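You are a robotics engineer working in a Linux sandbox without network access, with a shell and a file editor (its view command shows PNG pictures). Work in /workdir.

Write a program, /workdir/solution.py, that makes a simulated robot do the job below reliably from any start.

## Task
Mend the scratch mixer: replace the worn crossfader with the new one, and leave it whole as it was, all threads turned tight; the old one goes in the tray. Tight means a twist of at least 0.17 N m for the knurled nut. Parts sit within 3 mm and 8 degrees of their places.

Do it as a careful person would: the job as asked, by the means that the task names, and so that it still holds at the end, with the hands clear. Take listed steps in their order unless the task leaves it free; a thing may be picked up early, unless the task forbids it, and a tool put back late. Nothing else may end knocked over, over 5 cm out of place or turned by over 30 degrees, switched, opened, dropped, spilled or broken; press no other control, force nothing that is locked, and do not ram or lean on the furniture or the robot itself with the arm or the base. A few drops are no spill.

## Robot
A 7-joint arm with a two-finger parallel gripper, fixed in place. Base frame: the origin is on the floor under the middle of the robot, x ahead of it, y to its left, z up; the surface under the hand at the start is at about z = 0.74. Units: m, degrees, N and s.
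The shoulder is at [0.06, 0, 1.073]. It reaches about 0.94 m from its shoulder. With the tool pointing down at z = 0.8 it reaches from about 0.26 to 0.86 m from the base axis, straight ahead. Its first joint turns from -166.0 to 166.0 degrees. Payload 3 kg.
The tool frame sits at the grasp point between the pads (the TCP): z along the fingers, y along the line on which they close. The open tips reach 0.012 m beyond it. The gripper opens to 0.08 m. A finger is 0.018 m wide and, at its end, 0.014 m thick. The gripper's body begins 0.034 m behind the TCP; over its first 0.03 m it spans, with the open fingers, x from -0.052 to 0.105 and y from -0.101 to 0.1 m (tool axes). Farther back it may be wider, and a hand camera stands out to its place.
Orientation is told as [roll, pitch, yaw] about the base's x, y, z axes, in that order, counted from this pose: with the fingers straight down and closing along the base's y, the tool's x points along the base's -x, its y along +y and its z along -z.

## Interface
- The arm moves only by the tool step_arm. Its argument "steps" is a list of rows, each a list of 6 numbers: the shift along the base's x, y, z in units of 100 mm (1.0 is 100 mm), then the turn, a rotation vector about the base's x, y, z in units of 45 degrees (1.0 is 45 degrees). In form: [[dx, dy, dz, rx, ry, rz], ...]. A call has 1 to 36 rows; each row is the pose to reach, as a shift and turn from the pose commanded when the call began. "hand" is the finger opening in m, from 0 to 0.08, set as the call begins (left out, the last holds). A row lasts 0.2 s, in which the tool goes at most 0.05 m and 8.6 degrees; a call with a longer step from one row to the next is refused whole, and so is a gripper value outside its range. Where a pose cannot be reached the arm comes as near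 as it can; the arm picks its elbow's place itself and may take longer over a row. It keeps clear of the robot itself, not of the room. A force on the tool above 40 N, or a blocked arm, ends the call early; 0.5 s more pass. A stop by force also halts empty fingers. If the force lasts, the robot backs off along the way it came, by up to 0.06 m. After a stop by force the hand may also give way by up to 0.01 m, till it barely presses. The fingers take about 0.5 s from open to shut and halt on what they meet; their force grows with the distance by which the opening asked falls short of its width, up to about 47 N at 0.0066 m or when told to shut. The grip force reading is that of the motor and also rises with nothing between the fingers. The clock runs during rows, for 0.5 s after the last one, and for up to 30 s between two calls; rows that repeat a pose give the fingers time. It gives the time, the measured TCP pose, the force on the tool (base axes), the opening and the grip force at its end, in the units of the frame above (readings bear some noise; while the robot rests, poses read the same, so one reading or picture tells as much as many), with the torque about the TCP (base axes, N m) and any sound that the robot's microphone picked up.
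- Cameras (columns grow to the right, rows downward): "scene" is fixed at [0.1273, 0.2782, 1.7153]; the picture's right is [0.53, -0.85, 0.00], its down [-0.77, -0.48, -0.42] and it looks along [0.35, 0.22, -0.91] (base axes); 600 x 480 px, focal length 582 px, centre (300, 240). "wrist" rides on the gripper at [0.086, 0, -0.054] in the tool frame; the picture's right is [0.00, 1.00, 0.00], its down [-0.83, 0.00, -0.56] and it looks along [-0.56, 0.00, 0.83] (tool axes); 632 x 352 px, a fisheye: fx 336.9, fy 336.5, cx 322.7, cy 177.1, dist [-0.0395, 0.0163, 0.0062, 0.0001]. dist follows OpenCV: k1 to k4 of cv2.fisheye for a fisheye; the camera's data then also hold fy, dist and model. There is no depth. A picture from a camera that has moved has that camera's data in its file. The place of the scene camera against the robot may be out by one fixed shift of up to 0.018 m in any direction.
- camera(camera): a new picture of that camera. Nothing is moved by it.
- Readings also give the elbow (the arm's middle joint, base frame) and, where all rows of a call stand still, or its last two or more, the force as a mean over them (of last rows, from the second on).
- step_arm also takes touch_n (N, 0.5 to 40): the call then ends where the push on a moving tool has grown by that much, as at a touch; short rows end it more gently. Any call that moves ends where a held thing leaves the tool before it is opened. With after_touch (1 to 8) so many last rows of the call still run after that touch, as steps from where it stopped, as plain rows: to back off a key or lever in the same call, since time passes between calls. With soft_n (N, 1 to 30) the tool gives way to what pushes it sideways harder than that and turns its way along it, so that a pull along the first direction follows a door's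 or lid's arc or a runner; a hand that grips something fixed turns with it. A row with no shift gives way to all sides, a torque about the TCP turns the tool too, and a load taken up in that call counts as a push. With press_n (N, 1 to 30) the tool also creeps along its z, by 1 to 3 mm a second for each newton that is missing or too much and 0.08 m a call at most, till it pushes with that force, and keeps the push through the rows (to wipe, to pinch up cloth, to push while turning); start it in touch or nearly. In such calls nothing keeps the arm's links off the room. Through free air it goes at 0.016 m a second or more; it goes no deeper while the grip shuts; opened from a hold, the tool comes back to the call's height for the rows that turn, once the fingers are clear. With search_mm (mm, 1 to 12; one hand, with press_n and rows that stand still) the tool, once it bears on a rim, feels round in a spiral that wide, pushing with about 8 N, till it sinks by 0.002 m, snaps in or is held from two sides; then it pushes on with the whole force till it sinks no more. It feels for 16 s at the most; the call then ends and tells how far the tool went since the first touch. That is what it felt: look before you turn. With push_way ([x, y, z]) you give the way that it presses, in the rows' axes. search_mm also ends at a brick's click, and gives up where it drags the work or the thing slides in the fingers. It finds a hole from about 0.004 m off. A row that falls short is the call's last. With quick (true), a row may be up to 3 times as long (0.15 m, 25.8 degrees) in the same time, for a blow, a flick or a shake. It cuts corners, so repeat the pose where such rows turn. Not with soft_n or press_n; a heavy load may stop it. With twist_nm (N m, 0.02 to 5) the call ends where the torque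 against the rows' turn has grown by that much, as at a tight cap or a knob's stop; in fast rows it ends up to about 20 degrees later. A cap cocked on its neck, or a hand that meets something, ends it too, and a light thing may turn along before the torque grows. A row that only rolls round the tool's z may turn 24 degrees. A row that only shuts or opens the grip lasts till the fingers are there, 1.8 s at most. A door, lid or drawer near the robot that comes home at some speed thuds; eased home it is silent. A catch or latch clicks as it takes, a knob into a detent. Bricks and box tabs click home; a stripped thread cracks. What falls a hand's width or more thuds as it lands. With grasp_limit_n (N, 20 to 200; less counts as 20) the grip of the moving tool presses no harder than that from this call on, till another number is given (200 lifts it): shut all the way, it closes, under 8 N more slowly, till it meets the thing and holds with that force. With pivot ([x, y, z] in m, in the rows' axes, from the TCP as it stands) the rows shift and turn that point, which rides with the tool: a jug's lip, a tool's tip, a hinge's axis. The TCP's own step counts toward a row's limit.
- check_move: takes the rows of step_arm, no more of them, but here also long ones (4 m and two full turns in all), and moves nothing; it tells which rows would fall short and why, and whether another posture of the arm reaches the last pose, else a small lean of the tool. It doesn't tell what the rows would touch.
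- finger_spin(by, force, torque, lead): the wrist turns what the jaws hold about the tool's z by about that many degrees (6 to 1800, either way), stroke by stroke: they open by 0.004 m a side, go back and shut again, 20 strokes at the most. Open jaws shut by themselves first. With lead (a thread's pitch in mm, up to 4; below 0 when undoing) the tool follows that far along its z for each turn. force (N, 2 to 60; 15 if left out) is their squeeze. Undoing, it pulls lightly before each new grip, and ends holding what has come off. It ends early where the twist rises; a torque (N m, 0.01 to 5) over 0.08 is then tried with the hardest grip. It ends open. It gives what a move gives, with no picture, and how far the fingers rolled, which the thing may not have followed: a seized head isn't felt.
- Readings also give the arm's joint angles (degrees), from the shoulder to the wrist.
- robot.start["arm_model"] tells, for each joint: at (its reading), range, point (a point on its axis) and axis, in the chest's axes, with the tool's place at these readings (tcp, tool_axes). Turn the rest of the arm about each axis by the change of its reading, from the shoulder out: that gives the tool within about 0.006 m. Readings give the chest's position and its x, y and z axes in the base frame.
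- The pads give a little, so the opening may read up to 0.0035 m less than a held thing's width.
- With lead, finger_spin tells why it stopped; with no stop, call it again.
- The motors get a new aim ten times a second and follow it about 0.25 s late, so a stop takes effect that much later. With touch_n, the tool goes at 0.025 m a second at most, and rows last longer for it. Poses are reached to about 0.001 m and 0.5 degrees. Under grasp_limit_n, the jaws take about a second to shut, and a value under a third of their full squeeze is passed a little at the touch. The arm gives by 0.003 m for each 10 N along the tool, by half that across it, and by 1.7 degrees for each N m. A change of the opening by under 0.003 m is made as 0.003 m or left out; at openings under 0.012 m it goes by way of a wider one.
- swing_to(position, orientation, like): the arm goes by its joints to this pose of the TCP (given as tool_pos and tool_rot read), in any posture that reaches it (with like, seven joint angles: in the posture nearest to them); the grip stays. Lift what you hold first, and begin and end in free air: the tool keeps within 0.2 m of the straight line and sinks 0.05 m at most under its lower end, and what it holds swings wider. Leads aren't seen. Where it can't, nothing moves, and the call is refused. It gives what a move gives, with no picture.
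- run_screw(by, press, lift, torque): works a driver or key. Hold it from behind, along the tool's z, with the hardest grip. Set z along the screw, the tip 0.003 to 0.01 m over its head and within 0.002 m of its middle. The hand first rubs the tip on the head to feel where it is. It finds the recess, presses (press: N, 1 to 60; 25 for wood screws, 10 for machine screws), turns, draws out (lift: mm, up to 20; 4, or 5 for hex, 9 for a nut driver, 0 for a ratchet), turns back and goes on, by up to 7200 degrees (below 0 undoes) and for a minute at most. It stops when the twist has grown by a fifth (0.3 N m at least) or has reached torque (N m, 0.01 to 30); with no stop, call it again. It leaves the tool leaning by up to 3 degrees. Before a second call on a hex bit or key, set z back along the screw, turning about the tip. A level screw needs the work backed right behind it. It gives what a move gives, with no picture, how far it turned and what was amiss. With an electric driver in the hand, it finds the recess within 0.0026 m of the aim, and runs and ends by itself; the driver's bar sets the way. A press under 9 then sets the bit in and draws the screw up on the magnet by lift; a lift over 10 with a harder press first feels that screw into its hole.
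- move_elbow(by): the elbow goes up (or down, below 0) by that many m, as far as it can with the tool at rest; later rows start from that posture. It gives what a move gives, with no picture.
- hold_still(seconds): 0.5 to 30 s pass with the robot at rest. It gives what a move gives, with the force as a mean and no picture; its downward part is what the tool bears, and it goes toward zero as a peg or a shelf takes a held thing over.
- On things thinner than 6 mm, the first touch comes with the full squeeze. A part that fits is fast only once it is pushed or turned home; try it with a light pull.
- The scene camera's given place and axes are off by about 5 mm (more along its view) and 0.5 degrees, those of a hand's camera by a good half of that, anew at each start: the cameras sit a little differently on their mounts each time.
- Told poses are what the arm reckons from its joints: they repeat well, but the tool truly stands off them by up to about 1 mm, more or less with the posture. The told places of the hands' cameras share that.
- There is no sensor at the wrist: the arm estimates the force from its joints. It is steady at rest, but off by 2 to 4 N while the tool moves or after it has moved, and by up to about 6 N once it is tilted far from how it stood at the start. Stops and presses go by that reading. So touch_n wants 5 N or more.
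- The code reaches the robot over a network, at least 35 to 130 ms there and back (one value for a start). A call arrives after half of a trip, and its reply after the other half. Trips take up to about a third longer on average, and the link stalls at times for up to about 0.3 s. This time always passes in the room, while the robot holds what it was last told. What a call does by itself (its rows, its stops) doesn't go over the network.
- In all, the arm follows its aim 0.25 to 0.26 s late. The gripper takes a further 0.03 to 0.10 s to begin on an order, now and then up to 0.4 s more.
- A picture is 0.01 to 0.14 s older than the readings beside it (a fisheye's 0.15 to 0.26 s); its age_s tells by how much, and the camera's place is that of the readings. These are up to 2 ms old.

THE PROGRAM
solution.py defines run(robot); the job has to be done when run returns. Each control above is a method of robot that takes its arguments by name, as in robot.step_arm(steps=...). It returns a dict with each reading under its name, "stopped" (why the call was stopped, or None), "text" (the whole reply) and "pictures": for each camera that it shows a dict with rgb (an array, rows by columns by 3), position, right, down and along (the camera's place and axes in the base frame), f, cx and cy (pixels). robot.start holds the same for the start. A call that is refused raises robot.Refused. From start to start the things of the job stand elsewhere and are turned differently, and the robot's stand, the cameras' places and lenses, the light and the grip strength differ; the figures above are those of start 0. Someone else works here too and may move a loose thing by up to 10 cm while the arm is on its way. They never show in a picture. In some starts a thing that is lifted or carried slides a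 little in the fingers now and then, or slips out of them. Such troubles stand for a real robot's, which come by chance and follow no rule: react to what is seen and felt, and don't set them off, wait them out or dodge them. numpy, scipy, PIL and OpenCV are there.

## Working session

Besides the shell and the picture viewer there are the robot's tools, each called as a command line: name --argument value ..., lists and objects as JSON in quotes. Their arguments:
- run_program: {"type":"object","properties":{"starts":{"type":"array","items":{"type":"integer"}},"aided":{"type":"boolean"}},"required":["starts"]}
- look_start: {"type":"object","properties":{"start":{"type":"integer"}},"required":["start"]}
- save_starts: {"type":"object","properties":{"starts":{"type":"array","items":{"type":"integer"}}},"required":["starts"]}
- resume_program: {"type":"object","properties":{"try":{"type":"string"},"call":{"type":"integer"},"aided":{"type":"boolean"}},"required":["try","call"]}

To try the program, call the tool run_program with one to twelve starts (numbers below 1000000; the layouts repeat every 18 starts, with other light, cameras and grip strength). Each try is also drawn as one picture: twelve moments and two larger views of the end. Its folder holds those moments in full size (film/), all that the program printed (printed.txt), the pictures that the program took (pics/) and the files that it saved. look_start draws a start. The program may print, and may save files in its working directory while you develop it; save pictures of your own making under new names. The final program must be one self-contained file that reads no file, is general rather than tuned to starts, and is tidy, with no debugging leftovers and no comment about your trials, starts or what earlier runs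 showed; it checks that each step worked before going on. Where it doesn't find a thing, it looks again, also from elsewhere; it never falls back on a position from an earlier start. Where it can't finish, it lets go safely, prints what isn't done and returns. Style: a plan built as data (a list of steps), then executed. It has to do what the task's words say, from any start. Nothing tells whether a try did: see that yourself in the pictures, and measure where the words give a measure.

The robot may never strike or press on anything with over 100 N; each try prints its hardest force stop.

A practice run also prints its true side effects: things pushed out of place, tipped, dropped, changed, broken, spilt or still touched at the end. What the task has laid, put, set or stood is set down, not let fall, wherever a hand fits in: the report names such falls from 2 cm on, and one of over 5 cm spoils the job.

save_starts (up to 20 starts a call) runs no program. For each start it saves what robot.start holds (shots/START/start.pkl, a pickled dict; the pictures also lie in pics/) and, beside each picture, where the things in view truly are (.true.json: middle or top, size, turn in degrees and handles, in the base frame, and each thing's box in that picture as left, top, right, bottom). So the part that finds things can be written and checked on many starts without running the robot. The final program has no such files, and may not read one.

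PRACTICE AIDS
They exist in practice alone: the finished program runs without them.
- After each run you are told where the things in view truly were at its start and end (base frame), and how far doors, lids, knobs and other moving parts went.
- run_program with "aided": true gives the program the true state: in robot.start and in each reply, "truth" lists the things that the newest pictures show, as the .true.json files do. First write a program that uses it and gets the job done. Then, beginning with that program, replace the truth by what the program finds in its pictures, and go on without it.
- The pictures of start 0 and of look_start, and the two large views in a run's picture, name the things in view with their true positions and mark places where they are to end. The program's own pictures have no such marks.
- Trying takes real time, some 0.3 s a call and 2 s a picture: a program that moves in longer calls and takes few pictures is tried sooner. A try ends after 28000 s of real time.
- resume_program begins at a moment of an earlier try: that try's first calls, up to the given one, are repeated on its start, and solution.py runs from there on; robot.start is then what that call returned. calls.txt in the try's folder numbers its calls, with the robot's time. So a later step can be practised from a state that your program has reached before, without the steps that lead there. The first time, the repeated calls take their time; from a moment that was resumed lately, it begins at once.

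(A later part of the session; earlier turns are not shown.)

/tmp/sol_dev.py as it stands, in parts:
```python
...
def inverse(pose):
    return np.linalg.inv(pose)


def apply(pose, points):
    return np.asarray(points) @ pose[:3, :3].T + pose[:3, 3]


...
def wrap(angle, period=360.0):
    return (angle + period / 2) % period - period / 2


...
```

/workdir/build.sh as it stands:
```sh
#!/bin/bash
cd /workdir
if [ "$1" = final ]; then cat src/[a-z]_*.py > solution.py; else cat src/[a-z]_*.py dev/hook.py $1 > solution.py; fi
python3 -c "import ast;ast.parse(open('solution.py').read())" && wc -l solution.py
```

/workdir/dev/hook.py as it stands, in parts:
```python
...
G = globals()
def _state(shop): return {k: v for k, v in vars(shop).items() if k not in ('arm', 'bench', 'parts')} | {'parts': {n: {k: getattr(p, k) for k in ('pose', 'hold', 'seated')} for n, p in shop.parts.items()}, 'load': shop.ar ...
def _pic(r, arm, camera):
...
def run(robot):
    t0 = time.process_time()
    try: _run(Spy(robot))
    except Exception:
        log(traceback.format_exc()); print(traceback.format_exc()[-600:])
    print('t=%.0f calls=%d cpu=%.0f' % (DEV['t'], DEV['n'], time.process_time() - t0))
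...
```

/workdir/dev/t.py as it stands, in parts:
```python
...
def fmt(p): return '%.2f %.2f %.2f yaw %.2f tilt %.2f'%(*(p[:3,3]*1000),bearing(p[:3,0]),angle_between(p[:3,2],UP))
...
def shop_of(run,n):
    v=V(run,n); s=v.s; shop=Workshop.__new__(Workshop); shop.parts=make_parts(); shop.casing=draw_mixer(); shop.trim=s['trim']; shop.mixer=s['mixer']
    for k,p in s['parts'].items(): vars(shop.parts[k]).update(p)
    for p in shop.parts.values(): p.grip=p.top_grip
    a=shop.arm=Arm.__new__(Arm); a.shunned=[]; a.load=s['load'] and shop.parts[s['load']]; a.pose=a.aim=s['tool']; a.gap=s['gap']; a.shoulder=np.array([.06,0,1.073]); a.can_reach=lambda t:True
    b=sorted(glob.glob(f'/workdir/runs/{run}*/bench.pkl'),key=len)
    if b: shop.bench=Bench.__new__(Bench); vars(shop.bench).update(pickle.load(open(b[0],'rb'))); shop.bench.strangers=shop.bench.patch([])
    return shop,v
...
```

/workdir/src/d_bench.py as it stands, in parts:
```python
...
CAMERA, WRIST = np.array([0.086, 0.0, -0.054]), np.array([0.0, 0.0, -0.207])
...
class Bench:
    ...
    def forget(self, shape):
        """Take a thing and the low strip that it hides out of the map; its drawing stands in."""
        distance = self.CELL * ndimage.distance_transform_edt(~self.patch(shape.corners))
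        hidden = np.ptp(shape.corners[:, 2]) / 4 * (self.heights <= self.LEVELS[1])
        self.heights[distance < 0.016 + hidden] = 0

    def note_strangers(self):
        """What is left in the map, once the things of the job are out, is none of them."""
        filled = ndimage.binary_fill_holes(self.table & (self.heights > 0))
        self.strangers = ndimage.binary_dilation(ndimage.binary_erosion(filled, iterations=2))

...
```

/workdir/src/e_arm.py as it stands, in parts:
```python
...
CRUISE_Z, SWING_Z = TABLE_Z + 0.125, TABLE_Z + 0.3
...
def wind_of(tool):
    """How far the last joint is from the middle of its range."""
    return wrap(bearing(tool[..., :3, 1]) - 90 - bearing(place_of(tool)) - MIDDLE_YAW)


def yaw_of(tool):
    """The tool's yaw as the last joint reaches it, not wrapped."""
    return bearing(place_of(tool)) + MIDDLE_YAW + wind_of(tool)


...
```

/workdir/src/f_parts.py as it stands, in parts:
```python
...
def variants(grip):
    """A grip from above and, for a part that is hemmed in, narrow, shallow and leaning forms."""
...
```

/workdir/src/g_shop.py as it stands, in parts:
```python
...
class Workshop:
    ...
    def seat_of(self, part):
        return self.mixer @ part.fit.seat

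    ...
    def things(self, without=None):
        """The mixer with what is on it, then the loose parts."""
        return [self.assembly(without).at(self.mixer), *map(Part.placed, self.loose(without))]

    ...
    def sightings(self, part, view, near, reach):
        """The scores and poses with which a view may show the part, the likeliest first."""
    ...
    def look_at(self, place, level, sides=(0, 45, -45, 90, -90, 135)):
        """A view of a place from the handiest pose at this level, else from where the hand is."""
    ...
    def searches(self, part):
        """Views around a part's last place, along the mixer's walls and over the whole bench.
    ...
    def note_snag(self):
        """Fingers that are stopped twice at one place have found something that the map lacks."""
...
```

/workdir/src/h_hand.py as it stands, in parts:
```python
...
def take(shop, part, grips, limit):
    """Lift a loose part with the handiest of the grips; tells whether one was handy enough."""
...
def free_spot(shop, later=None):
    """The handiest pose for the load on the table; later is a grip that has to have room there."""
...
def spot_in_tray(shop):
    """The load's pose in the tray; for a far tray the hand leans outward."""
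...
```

run_program --starts '[130,131,132,133,134,135,136,137,138,139,140,141]'

```text
start 130: the program ran to its end; ended at 0 s after 1 calls; force stops 0; side effects: none; picture: runs/067_start130/film.png
truly, at the start (base frame, m): scratch mixer middle [0.534, 0.285, 0.781], turned -87.0 degrees; fader cover middle [0.458, 0.281, 0.804], turned -87.0 degrees; fader cap middle [0.458, 0.281, 0.824], turned -87.0 degrees; new crossfader middle [0.489, 0.091, 0.751], turned 64.0 degrees; knurled nut middle [0.455, 0.332, 0.82], turned -87.0 degrees; knurled nut middle [0.461, 0.23, 0.82], turned -87.0 degrees; worn crossfader middle [0.458, 0.281, 0.805], turned -87.0 degrees; scrap tray top [0.641, 0.503, 0.744], turned -62.0 degrees; scratch mixer channel one fader middle [0.561, 0.327, 0.801], slid to 0.036 (shut 0.0, open 0.045); scratch mixer channel two fader middle [0.565, 0.247, 0.801], slid to 0.036 (shut 0.0, open 0.045)
truly, at the end (base frame, m): scratch mixer middle [0.534, 0.285, 0.781], turned -87.0 degrees; fader cover middle [0.458, 0.281, 0.804], turned -87.0 degrees; fader cap middle [0.458, 0.281, 0.824], turned -87.0 degrees; new crossfader middle [0.489, 0.091, 0.751], turned 64.0 degrees; knurled nut middle [0.455, 0.332, 0.82], turned -87.0 degrees; knurled nut middle [0.461, 0.23, 0.82], turned -87.0 degrees; worn crossfader middle [0.458, 0.281, 0.805], turned -87.0 degrees; scrap tray top [0.641, 0.503, 0.744], turned -62.0 degrees; scratch mixer channel one fader middle [0.561, 0.327, 0.801], slid to 0.036 (shut 0.0, open 0.045); scratch mixer channel two fader middle [0.565, 0.247, 0.801], slid to 0.036 (shut 0.0, open 0.045)
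truly, parts that move: scratch mixer channel one fader slides from 0 (shut) to 45 (open) mm: 36 at the start, 36 to 36 on the way, 36 at the end; scratch mixer channel two fader slides from 0 (shut) to 45 (open) mm: 36 at the start, 36 to 36 on the way, 36 at the end
 1170, in find_mixer
    view = View(self.arm.picture("scene")) if side is None \
                ~~~~~~~~~~~~~~~~^^^^^^^^^
  File "solution.py", line 1834, in w
    if after: after(r, *a, **k)
              ~~~~~^^^^^^^^^^^^
  File "solution.py", line 1842, in _pic
    pickle.dump(dict(pic=r, state=_state(DEV['shop']), truth=DEV['truth']), open('v%03d.pkl' % DEV['views'], 'wb'))
    ~~~~~~~~~~~^^^^^^^^^^^^^^^^^^^^^^^^^^^^^^^^^^^^^^^^^^^^^^^^^^^^^^^^^^^^^^^^^^^^^^^^^^^^^^^^^^^^^^^^^^^^^^^^^^^^
_pickle.PicklingError: Can't pickle <class '<run_path>.Shape'>: import of module '<run_path>' failed

t=0 calls=1 cpu=0

start 131: the program ran to its end; ended at 0 s after 1 calls; force stops 0; side effects: none; picture: runs/067_start131/film.png
truly, at the start (base frame, m): scratch mixer middle [0.583, 0.288, 0.781], turned -89.0 degrees; fader cover middle [0.507, 0.286, 0.804], turned -89.0 degrees; fader cap middle [0.507, 0.286, 0.824], turned -89.0 degrees; new crossfader middle [0.486, 0.094, 0.751], turned 109.0 degrees; knurled nut middle [0.506, 0.337, 0.82], turned -89.0 degrees; knurled nut middle [0.508, 0.235, 0.82], turned -89.0 degrees; worn crossfader middle [0.507, 0.286, 0.805], turned -89.0 degrees; scrap tray top [0.59, 0.522, 0.744], turned -90.0 degrees; scratch mixer channel one fader middle [0.611, 0.329, 0.801], slid to 0.036 (shut 0.0, open 0.045); scratch mixer channel two fader middle [0.613, 0.249, 0.801], slid to 0.036 (shut 0.0, open 0.045); scratch mixer channel one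 gain knob middle [0.663, 0.354, 0.803], turned to 0.0 degrees (shut -140.0, open 140.0); scratch mixer channel two gain knob middle [0.666, 0.226, 0.803], turned to 0.0 degrees (shut -140.0, open 140.0); spare part holder middle [0.585, 0.11, 0.747], turned -90.0 degrees; tray middle [0.59, 0.522, 0.752], turned -90.0 degrees
truly, at the end (base frame, m): scratch mixer middle [0.583, 0.288, 0.781], turned -89.0 degrees; fader cover middle [0.507, 0.286, 0.804], turned -89.0 degrees; fader cap middle [0.507, 0.286, 0.824], turned -89.0 degrees; new crossfader middle [0.486, 0.094, 0.751], turned 109.0 degrees; knurled nut middle [0.506, 0.337, 0.82], turned -89.0 degrees; knurled nut middle [0.508, 0.235, 0.82], turned -89.0 degrees; worn crossfader middle [0.507, 0.286, 0.805], turned -89.0 degrees; scrap tray top [0.59, 0.522, 0.744], turned -90.0 degrees; scratch mixer channel one fader middle [0.611, 0.329, 0.801], slid to 0.036 (shut 0.0, open 0.045); scratch mixer channel two fader middle [0.613, 0.249, 0.801], slid to 0.036 (shut 0.0, open 0.045); scratch mixer channel one gain knob middle [0.663, 0.354, 0.803], turned to 0.0 degrees (shut -140.0, open 140.0); scratch mixer channel two gain knob middle [0.666, 0.226, 0.803], turned to 0.0 degrees (shut -140.0, open 140.0); spare part holder middle [0.585, 0.11, 0.747], turned -90.0 degrees; tray middle [0.59, 0.522, 0.752], turned -90.0 degrees
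truly, parts that move: scratch mixer channel one fader slides from 0 (shut) to 45 (open) mm: 36 at the start, 36 to 36 on the way, 36 at the end; scratch mixer channel two fader slides from 0 (shut) to 45 (open) mm: 36 at the start, 36 to 36 on the way, 36 at the end; scratch mixer channel one gain knob turns from -140 (shut) to 140 (open) degrees: 0 at the start, 0 to 0 on the way, 0 at the end; scratch mixer channel two gain knob turns from -140 (shut) to 140 (open) degrees: 0 at the start, 0 to 0 on the way, 0 at the end
 1170, in find_mixer
    view = View(self.arm.picture("scene")) if side is None \
                ~~~~~~~~~~~~~~~~^^^^^^^^^
  File "solution.py", line 1834, in w
    if after: after(r, *a, **k)
              ~~~~~^^^^^^^^^^^^
  File "solution.py", line 1842, in _pic
    pickle.dump(dict(pic=r, state=_state(DEV['shop']), truth=DEV['truth']), open('v%03d.pkl' % DEV['views'], 'wb'))
    ~~~~~~~~~~~^^^^^^^^^^^^^^^^^^^^^^^^^^^^^^^^^^^^^^^^^^^^^^^^^^^^^^^^^^^^^^^^^^^^^^^^^^^^^^^^^^^^^^^^^^^^^^^^^^^^
_pickle.PicklingError: Can't pickle <class '<run_path>.Shape'>: import of module '<run_path>' failed

t=0 calls=1 cpu=0

start 132: the program ran to its end; ended at 0 s after 1 calls; force stops 0; side effects: none; picture: runs/067_start132/film.png
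truly, at the start (base frame, m): scratch mixer middle [0.514, 0.431, 0.781], turned -87.0 degrees; fader cover middle [0.438, 0.427, 0.804], turned -87.0 degrees; fader cap middle [0.438, 0.427, 0.824], turned -87.0 degrees; new crossfader middle [0.623, 0.198, 0.751], turned 41.0 degrees; knurled nut middle [0.435, 0.478, 0.82], turned -87.0 degrees; knurled nut middle [0.44, 0.376, 0.82], turned -87.0 degrees; worn crossfader middle [0.438, 0.427, 0.805], turned -87.0 degrees; scrap tray top [0.535, 0.631, 0.744], turned -82.0 degrees; speaker driver middle [0.485, 0.04, 0.748], turned -90.0 degrees; spare part holder middle [0.535, 0.26, 0.747], turned -90.0 degrees; scratch mixer channel two fader middle [0.545, 0.393, 0.801], slid to 0.036 (shut 0.0, open 0.045); grille cap middle [0.58, 0.04, 0.75], turned -90.0 degrees; felt ring middle [0.485, -0.04, 0.749], turned -90.0 degrees; scratch mixer channel two gain knob middle [0.599, 0.371, 0.803], turned to 0.0 degrees (shut -140.0, open 140.0); scratch mixer channel one fader middle [0.541, 0.473, 0.801], slid to 0.036 (shut 0.0, open 0.045); ear pad middle [0.675, 0.035, 0.749], turned -90.0 degrees
truly, at the end (base frame, m): scratch mixer middle [0.514, 0.431, 0.781], turned -87.0 degrees; fader cover middle [0.438, 0.427, 0.804], turned -87.0 degrees; fader cap middle [0.438, 0.427, 0.824], turned -87.0 degrees; new crossfader middle [0.623, 0.198, 0.751], turned 41.0 degrees; knurled nut middle [0.435, 0.478, 0.82], turned -87.0 degrees; knurled nut middle [0.44, 0.376, 0.82], turned -87.0 degrees; worn crossfader middle [0.438, 0.427, 0.805], turned -87.0 degrees; scrap tray top [0.535, 0.631, 0.744], turned -82.0 degrees; speaker driver middle [0.485, 0.04, 0.748], turned -90.0 degrees; spare part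 holder middle [0.535, 0.26, 0.747], turned -90.0 degrees; scratch mixer channel two fader middle [0.545, 0.393, 0.801], slid to 0.036 (shut 0.0, open 0.045); grille cap middle [0.58, 0.04, 0.75], turned -90.0 degrees; felt ring middle [0.485, -0.04, 0.749], turned -90.0 degrees; scratch mixer channel two gain knob middle [0.599, 0.371, 0.803], turned to 0.0 degrees (shut -140.0, open 140.0); scratch mixer channel one fader middle [0.541, 0.473, 0.801], slid to 0.036 (shut 0.0, open 0.045); ear pad middle [0.675, 0.035, 0.749], turned -90.0 degrees
truly, parts that move: scratch mixer channel two fader slides from 0 (shut) to 45 (open) mm: 36 at the start, 36 to 36 on the way, 36 at the end; scratch mixer channel two gain knob turns from -140 (shut) to 140 (open) degrees: 0 at the start, 0 to 0 on the way, 0 at the end; scratch mixer channel one fader slides from 0 (shut) to 45 (open) mm: 36 at the start, 36 to 36 on the way, 36 at the end
 1170, in find_mixer
    view = View(self.arm.picture("scene")) if side is None \
                ~~~~~~~~~~~~~~~~^^^^^^^^^
  File "solution.py", line 1834, in w
    if after: after(r, *a, **k)
              ~~~~~^^^^^^^^^^^^
  File "solution.py", line 1842, in _pic
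    pickle.dump(dict(pic=r, state=_state(DEV['shop']), truth=DEV['truth']), open('v%03d.pkl' % DEV['views'], 'wb'))
    ~~~~~~~~~~~^^^^^^^^^^^^^^^^^^^^^^^^^^^^^^^^^^^^^^^^^^^^^^^^^^^^^^^^^^^^^^^^^^^^^^^^^^^^^^^^^^^^^^^^^^^^^^^^^^^^
_pickle.PicklingError: Can't pickle <class '<run_path>.Shape'>: import of module '<run_path>' failed

t=0 calls=1 cpu=0

start 133: the program ran to its end; ended at 0 s after 1 calls; force stops 0; side effects: none; picture: runs/067_start133/film.png
truly, at the start (base frame, m): scratch mixer middle [0.657, 0.383, 0.781], turned -85.0 degrees; fader cover middle [0.581, 0.376, 0.804], turned -85.0 degrees; fader cap middle [0.581, 0.376, 0.824], turned -85.0 degrees; new crossfader middle [0.674, 0.088, 0.751], turned -74.0 degrees; knurled nut middle [0.576, 0.427, 0.82], turned -85.0 degrees; knurled nut middle [0.586, 0.325, 0.82], turned -85.0 degrees; worn crossfader middle [0.581, 0.376, 0.805], turned -85.0 degrees; scrap tray top [0.628, 0.59, 0.744], turned -83.0 degrees; spare part holder middle [0.585, 0.21, 0.747], turned -90.0 degrees; scratch mixer channel two fader middle [0.69, 0.346, 0.801], slid to 0.036 (shut 0.0, open 0.045); scratch mixer channel one fader middle [0.682, 0.426, 0.801], slid to 0.036 (shut 0.0, open 0.045); speaker driver middle [0.535, -0.01, 0.748], turned -90.0 degrees; scratch mixer channel two gain knob middle [0.745, 0.327, 0.803], turned to 0.0 degrees (shut -140.0, open 140.0); grille cap middle [0.63, -0.01, 0.75], turned -90.0 degrees
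truly, at the end (base frame, m): scratch mixer middle [0.657, 0.383, 0.781], turned -85.0 degrees; fader cover middle [0.581, 0.376, 0.804], turned -85.0 degrees; fader cap middle [0.581, 0.376, 0.824], turned -85.0 degrees; new crossfader middle [0.674, 0.088, 0.751], turned -74.0 degrees; knurled nut middle [0.576, 0.427, 0.82], turned -85.0 degrees; knurled nut middle [0.586, 0.325, 0.82], turned -85.0 degrees; worn crossfader middle [0.581, 0.376, 0.805], turned -85.0 degrees; scrap tray top [0.628, 0.59, 0.744], turned -83.0 degrees; spare part holder middle [0.585, 0.21, 0.747], turned -90.0 degrees; scratch mixer channel two fader middle [0.69, 0.346, 0.801], slid to 0.036 (shut 0.0, open 0.045); scratch mixer channel one fader middle [0.682, 0.426, 0.801], slid to 0.036 (shut 0.0, open 0.045); speaker driver middle [0.535, -0.01, 0.748], turned -90.0 degrees; scratch mixer channel two gain knob middle [0.745, 0.327, 0.803], turned to 0.0 degrees (shut -140.0, open 140.0); grille cap middle [0.63, -0.01, 0.75], turned -90.0 degrees
truly, parts that move: scratch mixer channel two fader slides from 0 (shut) to 45 (open) mm: 36 at the start, 36 to 36 on the way, 36 at the end; scratch mixer channel one fader slides from 0 (shut) to 45 (open) mm: 36 at the start, 36 to 36 on the way, 36 at the end; scratch mixer channel two gain knob turns from -140 (shut) to 140 (open) degrees: 0 at the start, 0 to 0 on the way, 0 at the end
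 1170, in find_mixer
    view = View(self.arm.picture("scene")) if side is None \
                ~~~~~~~~~~~~~~~~^^^^^^^^^
  File "solution.py", line 1834, in w
    if after: after(r, *a, **k)
              ~~~~~^^^^^^^^^^^^
  File "solution.py", line 1842, in _pic
    pickle.dump(dict(pic=r, state=_state(DEV['shop']), truth=DEV['truth']), open('v%03d.pkl' % DEV['views'], 'wb'))
    ~~~~~~~~~~~^^^^^^^^^^^^^^^^^^^^^^^^^^^^^^^^^^^^^^^^^^^^^^^^^^^^^^^^^^^^^^^^^^^^^^^^^^^^^^^^^^^^^^^^^^^^^^^^^^^^
_pickle.PicklingError: Can't pickle <class '<run_path>.Shape'>: import of module '<run_path>' failed

t=0 calls=1 cpu=0

start 134: the program ran to its end; ended at 0 s after 1 calls; force stops 0; side effects: none; picture: runs/067_start134/film.png
truly, at the start (base frame, m): scratch mixer middle [0.672, 0.458, 0.781], turned -95.0 degrees; fader cover middle [0.596, 0.464, 0.804], turned -95.0 degrees; fader cap middle [0.596, 0.464, 0.824], turned -95.0 degrees; new crossfader middle [0.578, 0.275, 0.751], turned 170.0 degrees; knurled nut middle [0.6, 0.515, 0.82], turned -95.0 degrees; knurled nut middle [0.592, 0.413, 0.82], turned -95.0 degrees; worn crossfader middle [0.596, 0.464, 0.805], turned -95.0 degrees; scrap tray top [0.555, 0.661, 0.744], turned -90.0 degrees; spare part holder middle [0.685, 0.26, 0.747], turned -90.0 degrees; scratch mixer channel two fader middle [0.698, 0.416, 0.801], slid to 0.036 (shut 0.0, open 0.045); speaker driver middle [0.635, 0.04, 0.748], turned -90.0 degrees
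truly, at the end (base frame, m): scratch mixer middle [0.672, 0.458, 0.781], turned -95.0 degrees; fader cover middle [0.596, 0.464, 0.804], turned -95.0 degrees; fader cap middle [0.596, 0.464, 0.824], turned -95.0 degrees; new crossfader middle [0.578, 0.275, 0.751], turned 170.0 degrees; knurled nut middle [0.6, 0.515, 0.82], turned -95.0 degrees; knurled nut middle [0.592, 0.413, 0.82], turned -95.0 degrees; worn crossfader middle [0.596, 0.464, 0.805], turned -95.0 degrees; scrap tray top [0.555, 0.661, 0.744], turned -90.0 degrees; spare part holder middle [0.685, 0.26, 0.747], turned -90.0 degrees; scratch mixer channel two fader middle [0.698, 0.416, 0.801], slid to 0.036 (shut 0.0, open 0.045); speaker driver middle [0.635, 0.04, 0.748], turned -90.0 degrees
truly, parts that move: scratch mixer channel two fader slides from 0 (shut) to 45 (open) mm: 36 at the start, 36 to 36 on the way, 36 at the end
 1170, in find_mixer
    view = View(self.arm.picture("scene")) if side is None \
                ~~~~~~~~~~~~~~~~^^^^^^^^^
  File "solution.py", line 1834, in w
    if after: after(r, *a, **k)
              ~~~~~^^^^^^^^^^^^
  File "solution.py", line 1842, in _pic
    pickle.dump(dict(pic=r, state=_state(DEV['shop']), truth=DEV['truth']), open('v%03d.pkl' % DEV['views'], 'wb'))
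    ~~~~~~~~~~~^^^^^^^^^^^^^^^^^^^^^^^^^^^^^^^^^^^^^^^^^^^^^^^^^^^^^^^^^^^^^^^^^^^^^^^^^^^^^^^^^^^^^^^^^^^^^^^^^^^^
_pickle.PicklingError: Can't pickle <class '<run_path>.Shape'>: import of module '<run_path>' failed

t=0 calls=1 cpu=0

start 135: the program ran to its end; ended at 0 s after 1 calls; force stops 0; side effects: none; picture: runs/067_start135/film.png
truly, at the start (base frame, m): scratch mixer middle [0.623, 0.301, 0.781], turned -110.0 degrees; fader cover middle [0.551, 0.327, 0.804], turned -110.0 degrees; fader cap middle [0.551, 0.327, 0.824], turned -110.0 degrees; new crossfader middle [0.737, 0.008, 0.751], turned -70.0 degrees; knurled nut middle [0.569, 0.375, 0.82], turned -110.0 degrees; knurled nut middle [0.534, 0.279, 0.82], turned -110.0 degrees; worn crossfader middle [0.551, 0.327, 0.805], turned -110.0 degrees; scrap tray top [0.663, 0.53, 0.744], turned -97.0 degrees; scratch mixer channel two fader middle [0.637, 0.253, 0.801], slid to 0.036 (shut 0.0, open 0.045); scratch mixer channel two gain knob middle [0.678, 0.213, 0.803], turned to 0.0 degrees (shut -140.0, open 140.0); scratch mixer channel one fader middle [0.664, 0.329, 0.801], slid to 0.036 (shut 0.0, open 0.045); spare part holder middle [0.635, 0.11, 0.747], turned -90.0 degrees; scratch mixer channel one gain knob middle [0.722, 0.333, 0.803], turned to 0.0 degrees (shut -140.0, open 140.0)
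truly, at the end (base frame, m): scratch mixer middle [0.623, 0.301, 0.781], turned -110.0 degrees; fader cover middle [0.551, 0.327, 0.804], turned -110.0 degrees; fader cap middle [0.551, 0.327, 0.824], turned -110.0 degrees; new crossfader middle [0.737, 0.008, 0.751], turned -70.0 degrees; knurled nut middle [0.569, 0.375, 0.82], turned -110.0 degrees; knurled nut middle [0.534, 0.279, 0.82], turned -110.0 degrees; worn crossfader middle [0.551, 0.327, 0.805], turned -110.0 degrees; scrap tray top [0.663, 0.53, 0.744], turned -97.0 degrees; scratch mixer channel two fader middle [0.637, 0.253, 0.801], slid to 0.036 (shut 0.0, open 0.045); scratch mixer channel two gain knob middle [0.678, 0.213, 0.803], turned to 0.0 degrees (shut -140.0, open 140.0); scratch mixer channel one fader middle [0.664, 0.329, 0.801], slid to 0.036 (shut 0.0, open 0.045); spare part holder middle [0.635, 0.11, 0.747], turned -90.0 degrees; scratch mixer channel one gain knob middle [0.722, 0.333, 0.803], turned to 0.0 degrees (shut -140.0, open 140.0)
truly, parts that move: scratch mixer channel two fader slides from 0 (shut) to 45 (open) mm: 36 at the start, 36 to 36 on the way, 36 at the end; scratch mixer channel two gain knob turns from -140 (shut) to 140 (open) degrees: 0 at the start, 0 to 0 on the way, 0 at the end; scratch mixer channel one fader slides from 0 (shut) to 45 (open) mm: 36 at the start, 36 to 36 on the way, 36 at the end; scratch mixer channel one gain knob turns from -140 (shut) to 140 (open) degrees: 0 at the start, 0 to 0 on the way, 0 at the end
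 1170, in find_mixer
    view = View(self.arm.picture("scene")) if side is None \
                ~~~~~~~~~~~~~~~~^^^^^^^^^
  File "solution.py", line 1834, in w
    if after: after(r, *a, **k)
              ~~~~~^^^^^^^^^^^^
  File "solution.py", line 1842, in _pic
    pickle.dump(dict(pic=r, state=_state(DEV['shop']), truth=DEV['truth']), open('v%03d.pkl' % DEV['views'], 'wb'))
    ~~~~~~~~~~~^^^^^^^^^^^^^^^^^^^^^^^^^^^^^^^^^^^^^^^^^^^^^^^^^^^^^^^^^^^^^^^^^^^^^^^^^^^^^^^^^^^^^^^^^^^^^^^^^^^^
_pickle.PicklingError: Can't pickle <class '<run_path>.Shape'>: import of module '<run_path>' failed

t=0 calls=1 cpu=0

start 136: the program ran to its end; ended at 0 s after 1 calls; force stops 0; side effects: none; picture: runs/067_start136/film.png
truly, at the start (base frame, m): scratch mixer middle [0.73, -0.12, 0.781], turned -134.0 degrees; fader cover middle [0.674, -0.068, 0.804], turned -134.0 degrees; fader cap middle [0.674, -0.068, 0.824], turned -134.0 degrees; new crossfader middle [0.636, -0.324, 0.751], turned 162.0 degrees; knurled nut middle [0.71, -0.031, 0.82], turned -134.0 degrees; knurled nut middle [0.639, -0.105, 0.82], turned -134.0 degrees; worn crossfader middle [0.674, -0.068, 0.805], turned -134.0 degrees; scrap tray top [0.82, 0.049, 0.744], turned -128.0 degrees
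truly, at the end (base frame, m): scratch mixer middle [0.73, -0.12, 0.781], turned -134.0 degrees; fader cover middle [0.674, -0.068, 0.804], turned -134.0 degrees; fader cap middle [0.674, -0.068, 0.824], turned -134.0 degrees; new crossfader middle [0.636, -0.324, 0.751], turned 162.0 degrees; knurled nut middle [0.71, -0.031, 0.82], turned -134.0 degrees; knurled nut middle [0.639, -0.105, 0.82], turned -134.0 degrees; worn crossfader middle [0.674, -0.068, 0.805], turned -134.0 degrees; scrap tray top [0.82, 0.049, 0.744], turned -128.0 degrees
 1170, in find_mixer
    view = View(self.arm.picture("scene")) if side is None \
                ~~~~~~~~~~~~~~~~^^^^^^^^^
  File "solution.py", line 1834, in w
    if after: after(r, *a, **k)
              ~~~~~^^^^^^^^^^^^
  File "solution.py", line 1842, in _pic
    pickle.dump(dict(pic=r, state=_state(DEV['shop']), truth=DEV['truth']), open('v%03d.pkl' % DEV['views'], 'wb'))
    ~~~~~~~~~~~^^^^^^^^^^^^^^^^^^^^^^^^^^^^^^^^^^^^^^^^^^^^^^^^^^^^^^^^^^^^^^^^^^^^^^^^^^^^^^^^^^^^^^^^^^^^^^^^^^^^
_pickle.PicklingError: Can't pickle <class '<run_path>.Shape'>: import of module '<run_path>' failed

t=0 calls=1 cpu=0

start 137: the program ran to its end; ended at 0 s after 1 calls; force stops 0; side effects: none; picture: runs/067_start137/film.png
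truly, at the start (base frame, m): scratch mixer middle [0.594, 0.395, 0.781], turned -97.0 degrees; fader cover middle [0.519, 0.405, 0.804], turned -97.0 degrees; fader cap middle [0.519, 0.405, 0.824], turned -97.0 degrees; new crossfader middle [0.724, 0.216, 0.751], turned 178.0 degrees; knurled nut middle [0.526, 0.456, 0.82], turned -97.0 degrees; knurled nut middle [0.512, 0.355, 0.82], turned -97.0 degrees; worn crossfader middle [0.519, 0.405, 0.805], turned -97.0 degrees; scrap tray top [0.618, 0.605, 0.744], turned -99.0 degrees; speaker driver middle [0.585, -0.01, 0.748], turned -90.0 degrees; felt ring middle [0.585, -0.09, 0.749], turned -90.0 degrees; grille cap middle [0.68, -0.01, 0.75], turned -90.0 degrees; end cap middle [0.514, -0.33, 0.76], turned -90.0 degrees; ear cup middle [0.705, -0.141, 0.753], turned -90.0 degrees
truly, at the end (base frame, m): scratch mixer middle [0.594, 0.395, 0.781], turned -97.0 degrees; fader cover middle [0.519, 0.405, 0.804], turned -97.0 degrees; fader cap middle [0.519, 0.405, 0.824], turned -97.0 degrees; new crossfader middle [0.724, 0.216, 0.751], turned 178.0 degrees; knurled nut middle [0.526, 0.456, 0.82], turned -97.0 degrees; knurled nut middle [0.512, 0.355, 0.82], turned -97.0 degrees; worn crossfader middle [0.519, 0.405, 0.805], turned -97.0 degrees; scrap tray top [0.618, 0.605, 0.744], turned -99.0 degrees; speaker driver middle [0.585, -0.01, 0.748], turned -90.0 degrees; felt ring middle [0.585, -0.09, 0.749], turned -90.0 degrees; grille cap middle [0.68, -0.01, 0.75], turned -90.0 degrees; end cap middle [0.514, -0.33, 0.76], turned -90.0 degrees; ear cup middle [0.705, -0.141, 0.753], turned -90.0 degrees
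 1170, in find_mixer
    view = View(self.arm.picture("scene")) if side is None \
                ~~~~~~~~~~~~~~~~^^^^^^^^^
  File "solution.py", line 1834, in w
    if after: after(r, *a, **k)
              ~~~~~^^^^^^^^^^^^
  File "solution.py", line 1842, in _pic
    pickle.dump(dict(pic=r, state=_state(DEV['shop']), truth=DEV['truth']), open('v%03d.pkl' % DEV['views'], 'wb'))
    ~~~~~~~~~~~^^^^^^^^^^^^^^^^^^^^^^^^^^^^^^^^^^^^^^^^^^^^^^^^^^^^^^^^^^^^^^^^^^^^^^^^^^^^^^^^^^^^^^^^^^^^^^^^^^^^
_pickle.PicklingError: Can't pickle <class '<run_path>.Shape'>: import of module '<run_path>' failed

t=0 calls=1 cpu=0

start 138: the program ran to its end; ended at 0 s after 1 calls; force stops 0; side effects: none; picture: runs/067_start138/film.png
truly, at the start (base frame, m): scratch mixer middle [0.474, 0.456, 0.781], turned -76.0 degrees; fader cover middle [0.4, 0.438, 0.804], turned -76.0 degrees; fader cap middle [0.4, 0.438, 0.824], turned -76.0 degrees; new crossfader middle [0.393, 0.242, 0.751], turned -145.0 degrees; knurled nut middle [0.388, 0.488, 0.82], turned -76.0 degrees; knurled nut middle [0.412, 0.388, 0.82], turned -76.0 degrees; worn crossfader middle [0.4, 0.438, 0.805], turned -76.0 degrees; scrap tray top [0.502, 0.661, 0.744], turned -88.0 degrees
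truly, at the end (base frame, m): scratch mixer middle [0.474, 0.456, 0.781], turned -76.0 degrees; fader cover middle [0.4, 0.438, 0.804], turned -76.0 degrees; fader cap middle [0.4, 0.438, 0.824], turned -76.0 degrees; new crossfader middle [0.393, 0.242, 0.751], turned -145.0 degrees; knurled nut middle [0.388, 0.488, 0.82], turned -76.0 degrees; knurled nut middle [0.412, 0.388, 0.82], turned -76.0 degrees; worn crossfader middle [0.4, 0.438, 0.805], turned -76.0 degrees; scrap tray top [0.502, 0.661, 0.744], turned -88.0 degrees
 1170, in find_mixer
    view = View(self.arm.picture("scene")) if side is None \
                ~~~~~~~~~~~~~~~~^^^^^^^^^
  File "solution.py", line 1834, in w
    if after: after(r, *a, **k)
              ~~~~~^^^^^^^^^^^^
  File "solution.py", line 1842, in _pic
    pickle.dump(dict(pic=r, state=_state(DEV['shop']), truth=DEV['truth']), open('v%03d.pkl' % DEV['views'], 'wb'))
    ~~~~~~~~~~~^^^^^^^^^^^^^^^^^^^^^^^^^^^^^^^^^^^^^^^^^^^^^^^^^^^^^^^^^^^^^^^^^^^^^^^^^^^^^^^^^^^^^^^^^^^^^^^^^^^^
_pickle.PicklingError: Can't pickle <class '<run_path>.Shape'>: import of module '<run_path>' failed

t=0 calls=1 cpu=0

start 139: the program ran to its end; ended at 0 s after 1 calls; force stops 0; side effects: none; picture: runs/067_start139/film.png
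truly, at the start (base frame, m): scratch mixer middle [0.676, 0.358, 0.781], turned -84.0 degrees; fader cover middle [0.6, 0.35, 0.804], turned -84.0 degrees; fader cap middle [0.6, 0.35, 0.824], turned -84.0 degrees; new crossfader middle [0.68, 0.113, 0.751], turned 26.0 degrees; knurled nut middle [0.595, 0.401, 0.82], turned -84.0 degrees; knurled nut middle [0.605, 0.3, 0.82], turned -84.0 degrees; worn crossfader middle [0.6, 0.35, 0.805], turned -84.0 degrees; scrap tray top [0.64, 0.564, 0.744], turned -86.0 degrees; scratch mixer channel two fader middle [0.709, 0.321, 0.801], slid to 0.036 (shut 0.0, open 0.045); scratch mixer channel one fader middle [0.701, 0.401, 0.801], slid to 0.036 (shut 0.0, open 0.045); scratch mixer channel two gain knob middle [0.764, 0.303, 0.803], turned to 0.0 degrees (shut -140.0, open 140.0)
truly, at the end (base frame, m): scratch mixer middle [0.676, 0.358, 0.781], turned -84.0 degrees; fader cover middle [0.6, 0.35, 0.804], turned -84.0 degrees; fader cap middle [0.6, 0.35, 0.824], turned -84.0 degrees; new crossfader middle [0.68, 0.113, 0.751], turned 26.0 degrees; knurled nut middle [0.595, 0.401, 0.82], turned -84.0 degrees; knurled nut middle [0.605, 0.3, 0.82], turned -84.0 degrees; worn crossfader middle [0.6, 0.35, 0.805], turned -84.0 degrees; scrap tray top [0.64, 0.564, 0.744], turned -86.0 degrees; scratch mixer channel two fader middle [0.709, 0.321, 0.801], slid to 0.036 (shut 0.0, open 0.045); scratch mixer channel one fader middle [0.701, 0.401, 0.801], slid to 0.036 (shut 0.0, open 0.045); scratch mixer channel two gain knob middle [0.764, 0.303, 0.803], turned to 0.0 degrees (shut -140.0, open 140.0)
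truly, parts that move: scratch mixer channel two fader slides from 0 (shut) to 45 (open) mm: 36 at the start, 36 to 36 on the way, 36 at the end; scratch mixer channel one fader slides from 0 (shut) to 45 (open) mm: 36 at the start, 36 to 36 on the way, 36 at the end; scratch mixer channel two gain knob turns from -140 (shut) to 140 (open) degrees: 0 at the start, 0 to 0 on the way, 0 at the end
 1170, in find_mixer
    view = View(self.arm.picture("scene")) if side is None \
                ~~~~~~~~~~~~~~~~^^^^^^^^^
  File "solution.py", line 1834, in w
    if after: after(r, *a, **k)
              ~~~~~^^^^^^^^^^^^
  File "solution.py", line 1842, in _pic
    pickle.dump(dict(pic=r, state=_state(DEV['shop']), truth=DEV['truth']), open('v%03d.pkl' % DEV['views'], 'wb'))
    ~~~~~~~~~~~^^^^^^^^^^^^^^^^^^^^^^^^^^^^^^^^^^^^^^^^^^^^^^^^^^^^^^^^^^^^^^^^^^^^^^^^^^^^^^^^^^^^^^^^^^^^^^^^^^^^
_pickle.PicklingError: Can't pickle <class '<run_path>.Shape'>: import of module '<run_path>' failed

t=0 calls=1 cpu=0

start 140: the program ran to its end; ended at 0 s after 1 calls; force stops 0; side effects: none; picture: runs/067_start140/film.png
truly, at the start (base frame, m): scratch mixer middle [0.631, 0.406, 0.781], turned -82.0 degrees; fader cover middle [0.556, 0.396, 0.804], turned -82.0 degrees; fader cap middle [0.556, 0.396, 0.824], turned -82.0 degrees; new crossfader middle [0.635, 0.124, 0.751], turned 91.0 degrees; knurled nut middle [0.549, 0.446, 0.82], turned -82.0 degrees; knurled nut middle [0.563, 0.345, 0.82], turned -82.0 degrees; worn crossfader middle [0.556, 0.396, 0.805], turned -82.0 degrees; scrap tray top [0.548, 0.631, 0.744], turned -94.0 degrees; spare part holder middle [0.585, 0.21, 0.747], turned -90.0 degrees; speaker driver middle [0.535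, -0.01, 0.748], turned -90.0 degrees; grille cap middle [0.63, -0.01, 0.75], turned -90.0 degrees; scratch mixer channel two fader middle [0.666, 0.371, 0.801], slid to 0.036 (shut 0.0, open 0.045); felt ring middle [0.535, -0.09, 0.749], turned -90.0 degrees; scratch mixer channel two gain knob middle [0.721, 0.354, 0.803], turned to 0.0 degrees (shut -140.0, open 140.0); scratch mixer channel one fader middle [0.655, 0.45, 0.801], slid to 0.036 (shut 0.0, open 0.045); ear pad middle [0.725, -0.015, 0.749], turned -90.0 degrees
truly, at the end (base frame, m): scratch mixer middle [0.631, 0.406, 0.781], turned -82.0 degrees; fader cover middle [0.556, 0.396, 0.804], turned -82.0 degrees; fader cap middle [0.556, 0.396, 0.824], turned -82.0 degrees; new crossfader middle [0.635, 0.124, 0.751], turned 91.0 degrees; knurled nut middle [0.549, 0.446, 0.82], turned -82.0 degrees; knurled nut middle [0.563, 0.345, 0.82], turned -82.0 degrees; worn crossfader middle [0.556, 0.396, 0.805], turned -82.0 degrees; scrap tray top [0.548, 0.631, 0.744], turned -94.0 degrees; spare part holder middle [0.585, 0.21, 0.747], turned -90.0 degrees; speaker driver middle [0.535, -0.01, 0.748], turned -90.0 degrees; grille cap middle [0.63, -0.01, 0.75], turned -90.0 degrees; scratch mixer channel two fader middle [0.666, 0.371, 0.801], slid to 0.036 (shut 0.0, open 0.045); felt ring middle [0.535, -0.09, 0.749], turned -90.0 degrees; scratch mixer channel two gain knob middle [0.721, 0.354, 0.803], turned to 0.0 degrees (shut -140.0, open 140.0); scratch mixer channel one fader middle [0.655, 0.45, 0.801], slid to 0.036 (shut 0.0, open 0.045); ear pad middle [0.725, -0.015, 0.749], turned -90.0 degrees
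truly, parts that move: scratch mixer channel two fader slides from 0 (shut) to 45 (open) mm: 36 at the start, 36 to 36 on the way, 36 at the end; scratch mixer channel two gain knob turns from -140 (shut) to 140 (open) degrees: 0 at the start, 0 to 0 on the way, 0 at the end; scratch mixer channel one fader slides from 0 (shut) to 45 (open) mm: 36 at the start, 36 to 36 on the way, 36 at the end
 1170, in find_mixer
    view = View(self.arm.picture("scene")) if side is None \
                ~~~~~~~~~~~~~~~~^^^^^^^^^
  File "solution.py", line 1834, in w
    if after: after(r, *a, **k)
              ~~~~~^^^^^^^^^^^^
  File "solution.py", line 1842, in _pic
    pickle.dump(dict(pic=r, state=_state(DEV['shop']), truth=DEV['truth']), open('v%03d.pkl' % DEV['views'], 'wb'))
    ~~~~~~~~~~~^^^^^^^^^^^^^^^^^^^^^^^^^^^^^^^^^^^^^^^^^^^^^^^^^^^^^^^^^^^^^^^^^^^^^^^^^^^^^^^^^^^^^^^^^^^^^^^^^^^^
_pickle.PicklingError: Can't pickle <class '<run_path>.Shape'>: import of module '<run_path>' failed

t=0 calls=1 cpu=0

start 141: the program ran to its end; ended at 0 s after 1 calls; force stops 0; side effects: none; picture: runs/067_start141/film.png
truly, at the start (base frame, m): scratch mixer middle [0.613, 0.358, 0.781], turned -102.0 degrees; fader cover middle [0.538, 0.374, 0.804], turned -102.0 degrees; fader cap middle [0.538, 0.374, 0.824], turned -102.0 degrees; new crossfader middle [0.619, 0.056, 0.751], turned -115.0 degrees; knurled nut middle [0.549, 0.424, 0.82], turned -102.0 degrees; knurled nut middle [0.527, 0.325, 0.82], turned -102.0 degrees; worn crossfader middle [0.538, 0.374, 0.805], turned -102.0 degrees; scrap tray top [0.671, 0.56, 0.744], turned -93.0 degrees; spare part holder middle [0.635, 0.16, 0.747], turned -90.0 degrees; scratch mixer channel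 two fader middle [0.633, 0.313, 0.801], slid to 0.036 (shut 0.0, open 0.045); speaker driver middle [0.585, -0.06, 0.748], turned -90.0 degrees; scratch mixer channel two gain knob middle [0.679, 0.278, 0.803], turned to 0.0 degrees (shut -140.0, open 140.0); grille cap middle [0.68, -0.06, 0.75], turned -90.0 degrees; felt ring middle [0.585, -0.14, 0.749], turned -90.0 degrees; scratch mixer channel one fader middle [0.65, 0.391, 0.801], slid to 0.036 (shut 0.0, open 0.045); scratch mixer channel one gain knob middle [0.706, 0.403, 0.803], turned to 0.0 degrees (shut -140.0, open 140.0)
truly, at the end (base frame, m): scratch mixer middle [0.613, 0.358, 0.781], turned -102.0 degrees; fader cover middle [0.538, 0.374, 0.804], turned -102.0 degrees; fader cap middle [0.538, 0.374, 0.824], turned -102.0 degrees; new crossfader middle [0.619, 0.056, 0.751], turned -115.0 degrees; knurled nut middle [0.549, 0.424, 0.82], turned -102.0 degrees; knurled nut middle [0.527, 0.325, 0.82], turned -102.0 degrees; worn crossfader middle [0.538, 0.374, 0.805], turned -102.0 degrees; scrap tray top [0.671, 0.56, 0.744], turned -93.0 degrees; spare part holder middle [0.635, 0.16, 0.747], turned -90.0 degrees; scratch mixer channel two fader middle [0.633, 0.313, 0.801], slid to 0.036 (shut 0.0, open 0.045); speaker driver middle [0.585, -0.06, 0.748], turned -90.0 degrees; scratch mixer channel two gain knob middle [0.679, 0.278, 0.803], turned to 0.0 degrees (shut -140.0, open 140.0); grille cap middle [0.68, -0.06, 0.75], turned -90.0 degrees; felt ring middle [0.585, -0.14, 0.749], turned -90.0 degrees; scratch mixer channel one fader middle [0.65, 0.391, 0.801], slid to 0.036 (shut 0.0, open 0.045); scratch mixer channel one gain knob middle [0.706, 0.403, 0.803], turned to 0.0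 degrees (shut -140.0, open 140.0)
truly, parts that move: scratch mixer channel two fader slides from 0 (shut) to 45 (open) mm: 36 at the start, 36 to 36 on the way, 36 at the end; scratch mixer channel two gain knob turns from -140 (shut) to 140 (open) degrees: 0 at the start, 0 to 0 on the way, 0 at the end; scratch mixer channel one fader slides from 0 (shut) to 45 (open) mm: 36 at the start, 36 to 36 on the way, 36 at the end; scratch mixer channel one gain knob turns from -140 (shut) to 140 (open) degrees: 0 at the start, 0 to 0 on the way, 0 at the end
 1170, in find_mixer
    view = View(self.arm.picture("scene")) if side is None \
                ~~~~~~~~~~~~~~~~^^^^^^^^^
  File "solution.py", line 1834, in w
    if after: after(r, *a, **k)
              ~~~~~^^^^^^^^^^^^
  File "solution.py", line 1842, in _pic
    pickle.dump(dict(pic=r, state=_state(DEV['shop']), truth=DEV['truth']), open('v%03d.pkl' % DEV['views'], 'wb'))
    ~~~~~~~~~~~^^^^^^^^^^^^^^^^^^^^^^^^^^^^^^^^^^^^^^^^^^^^^^^^^^^^^^^^^^^^^^^^^^^^^^^^^^^^^^^^^^^^^^^^^^^^^^^^^^^^
_pickle.PicklingError: Can't pickle <class '<run_path>.Shape'>: import of module '<run_path>' failed

t=0 calls=1 cpu=0
```

```bash
cd /workdir && sed -i "s/if k not in ('arm', 'bench', 'parts')/if k not in ('arm', 'bench', 'parts', 'casing')/" dev/hook.py && sed -i 's/print(traceback.format_exc()\[-600:\])/print(traceback.format_exc()[-200:])/' dev/hook.py && ./build.sh dev/wall.py && cat > /tmp/smoke.py <<'E'
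exec(open('/workdir/dev/t.py').read())
import types
for run in '066_start1026','064_start121':
    shop,v=shop_of(run,35); shop.arm.load=None; shop.arm.cruise=CRUISE_Z; shop.snag=None
    for s in shop.things(): shop.bench.forget(s)
    shop.bench.note_strangers()
    def look(tool=None,**k):
        if tool is not None: print('  look', np.round(apply(inverse(shop.mixer)@tool,CAMERA)*1000), 'yaw %.0f wind %.0f'%(wrap(yaw_of(tool)),wind_of(tool)))
        else: print('  look none')
        return v
    shop.look=look
    part=shop.parts['left nut']; part.pose=shop.seat_of(part); t=time.time()
    for view,near,reach in shop.searches(part): print(np.round(apply(inverse(shop.mixer),near)*1000),reach,len(shop.sightings(part,view,near,reach)))
    print(time.time()-t)
    shop.look_at(np.array([.501,.507,.752]),CRUISE_Z)
    part=shop.parts['cap']; part.seated=False
    class Stop(Exception): pass
    def travel(goal,**k): print('travel',fmt(goal),k); raise Stop
    shop.arm.travel=travel; t=time.time()
    try: take(shop,part,[f for g in part.rests[0].grips for f in variants(g)],36)
    except Stop: print(time.time()-t)
    shop.arm.load=part; part.grip=part.rests[0].grips[5]; part.hold=inverse(part.grip.frame); t=time.time()
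    print(fmt(free_spot(shop,part.top_grip)),time.time()-t)
    part=shop.parts['worn fader']; shop.arm.load=part; part.hold=inverse(part.grip.frame); print(fmt(spot_in_tray(shop)))
    shop.note_snag(); shop.note_snag()
E
python3 /tmp/smoke.py 2>&1 | tail -70
```

```text
1899 solution.py
  look [ 69.   4. 254.] yaw 81 wind -13
[-51.   0.  73.] 0.2 0
  look [  5. 106. 254.] yaw 141 wind 48
[-51.   0.  73.] 0.2 0
  look [107. -99. 254.] yaw 53 wind -45
[  0. -46.   0.] 0.16 1
  look [-135.  192.  254.] yaw -177 wind 92
[-107.   76.    0.] 0.16 0
  look [227.  78. 254.] yaw 80 wind 3
[107.  76.   0.] 0.16 0
  look [120. 198. 254.] yaw 79 wind 2
[  0. 198.   0.] 0.16 0
  look [250. -86. 404.] yaw 39 wind -45
[  25.  106. -740.] 0.4 1
  look [ 179. -254.  404.] yaw 74 wind -45
[-116. -226. -740.] 0.4 0
  look [ 205. -409.  404.] yaw 104 wind -45
[ -64. -532. -740.] 0.4 0
  look [405.  11. 404.] yaw 4 wind -45
[ 331.  298. -740.] 0.4 1
  look [563.  10. 404.] yaw -26 wind -45
[ 641.  295. -740.] 0.4 1
15.092034816741943
  look [-94.  29. 179.] yaw 0 wind -90
travel 394.39 228.82 809.00 yaw -104.83 tilt 179.90 {'hand': 0.0357}
0.028407812118530273
394.12 210.40 740.00 yaw 15.00 tilt 0.00 1.283590316772461
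471.75 609.72 755.73 yaw -59.55 tilt 12.00
  look [ 50. -64. 254.] yaw 64 wind -14
[-51.   0.  73.] 0.2 1
  look [ 55.  55. 254.] yaw 124 wind 48
[-51.   0.  73.] 0.2 1
  look [113. -86. 254.] yaw 77 wind 2
[  0. -46.   0.] 0.16 3
  look [-141.  -39.  254.] yaw -10 wind -92
[-107.   76.    0.] 0.16 0
  look [209.  14. 254.] yaw 65 wind 2
[107.  76.   0.] 0.16 3
  look [152. 122. 254.] yaw 115 wind 48
[  0. 198.   0.] 0.16 0
  look [ 208. -340.  404.] yaw 20 wind -45
[ 137.  -53. -740.] 0.4 3
  look [  51. -435.  404.] yaw 55 wind -45
[-171. -240. -740.] 0.4 2
  look [ -18. -576.  404.] yaw 85 wind -45
[-309. -519. -740.] 0.4 0
  look [ 390. -352.  404.] yaw -15 wind -45
[ 497.  -76. -740.] 0.4 3
  look [ 517. -445.  404.] yaw -45 wind -45
[ 748. -260. -740.] 0.4 0
12.84177827835083
  look [-84. -92. 179.] yaw 90 wind -0
travel 536.60 189.92 809.00 yaw -120.57 tilt 179.90 {'hand': 0.0357}
0.02929091453552246
535.93 190.83 740.00 yaw -15.00 tilt 0.00 1.0434656143188477
643.95 553.79 758.53 yaw -134.92 tilt 12.00
```

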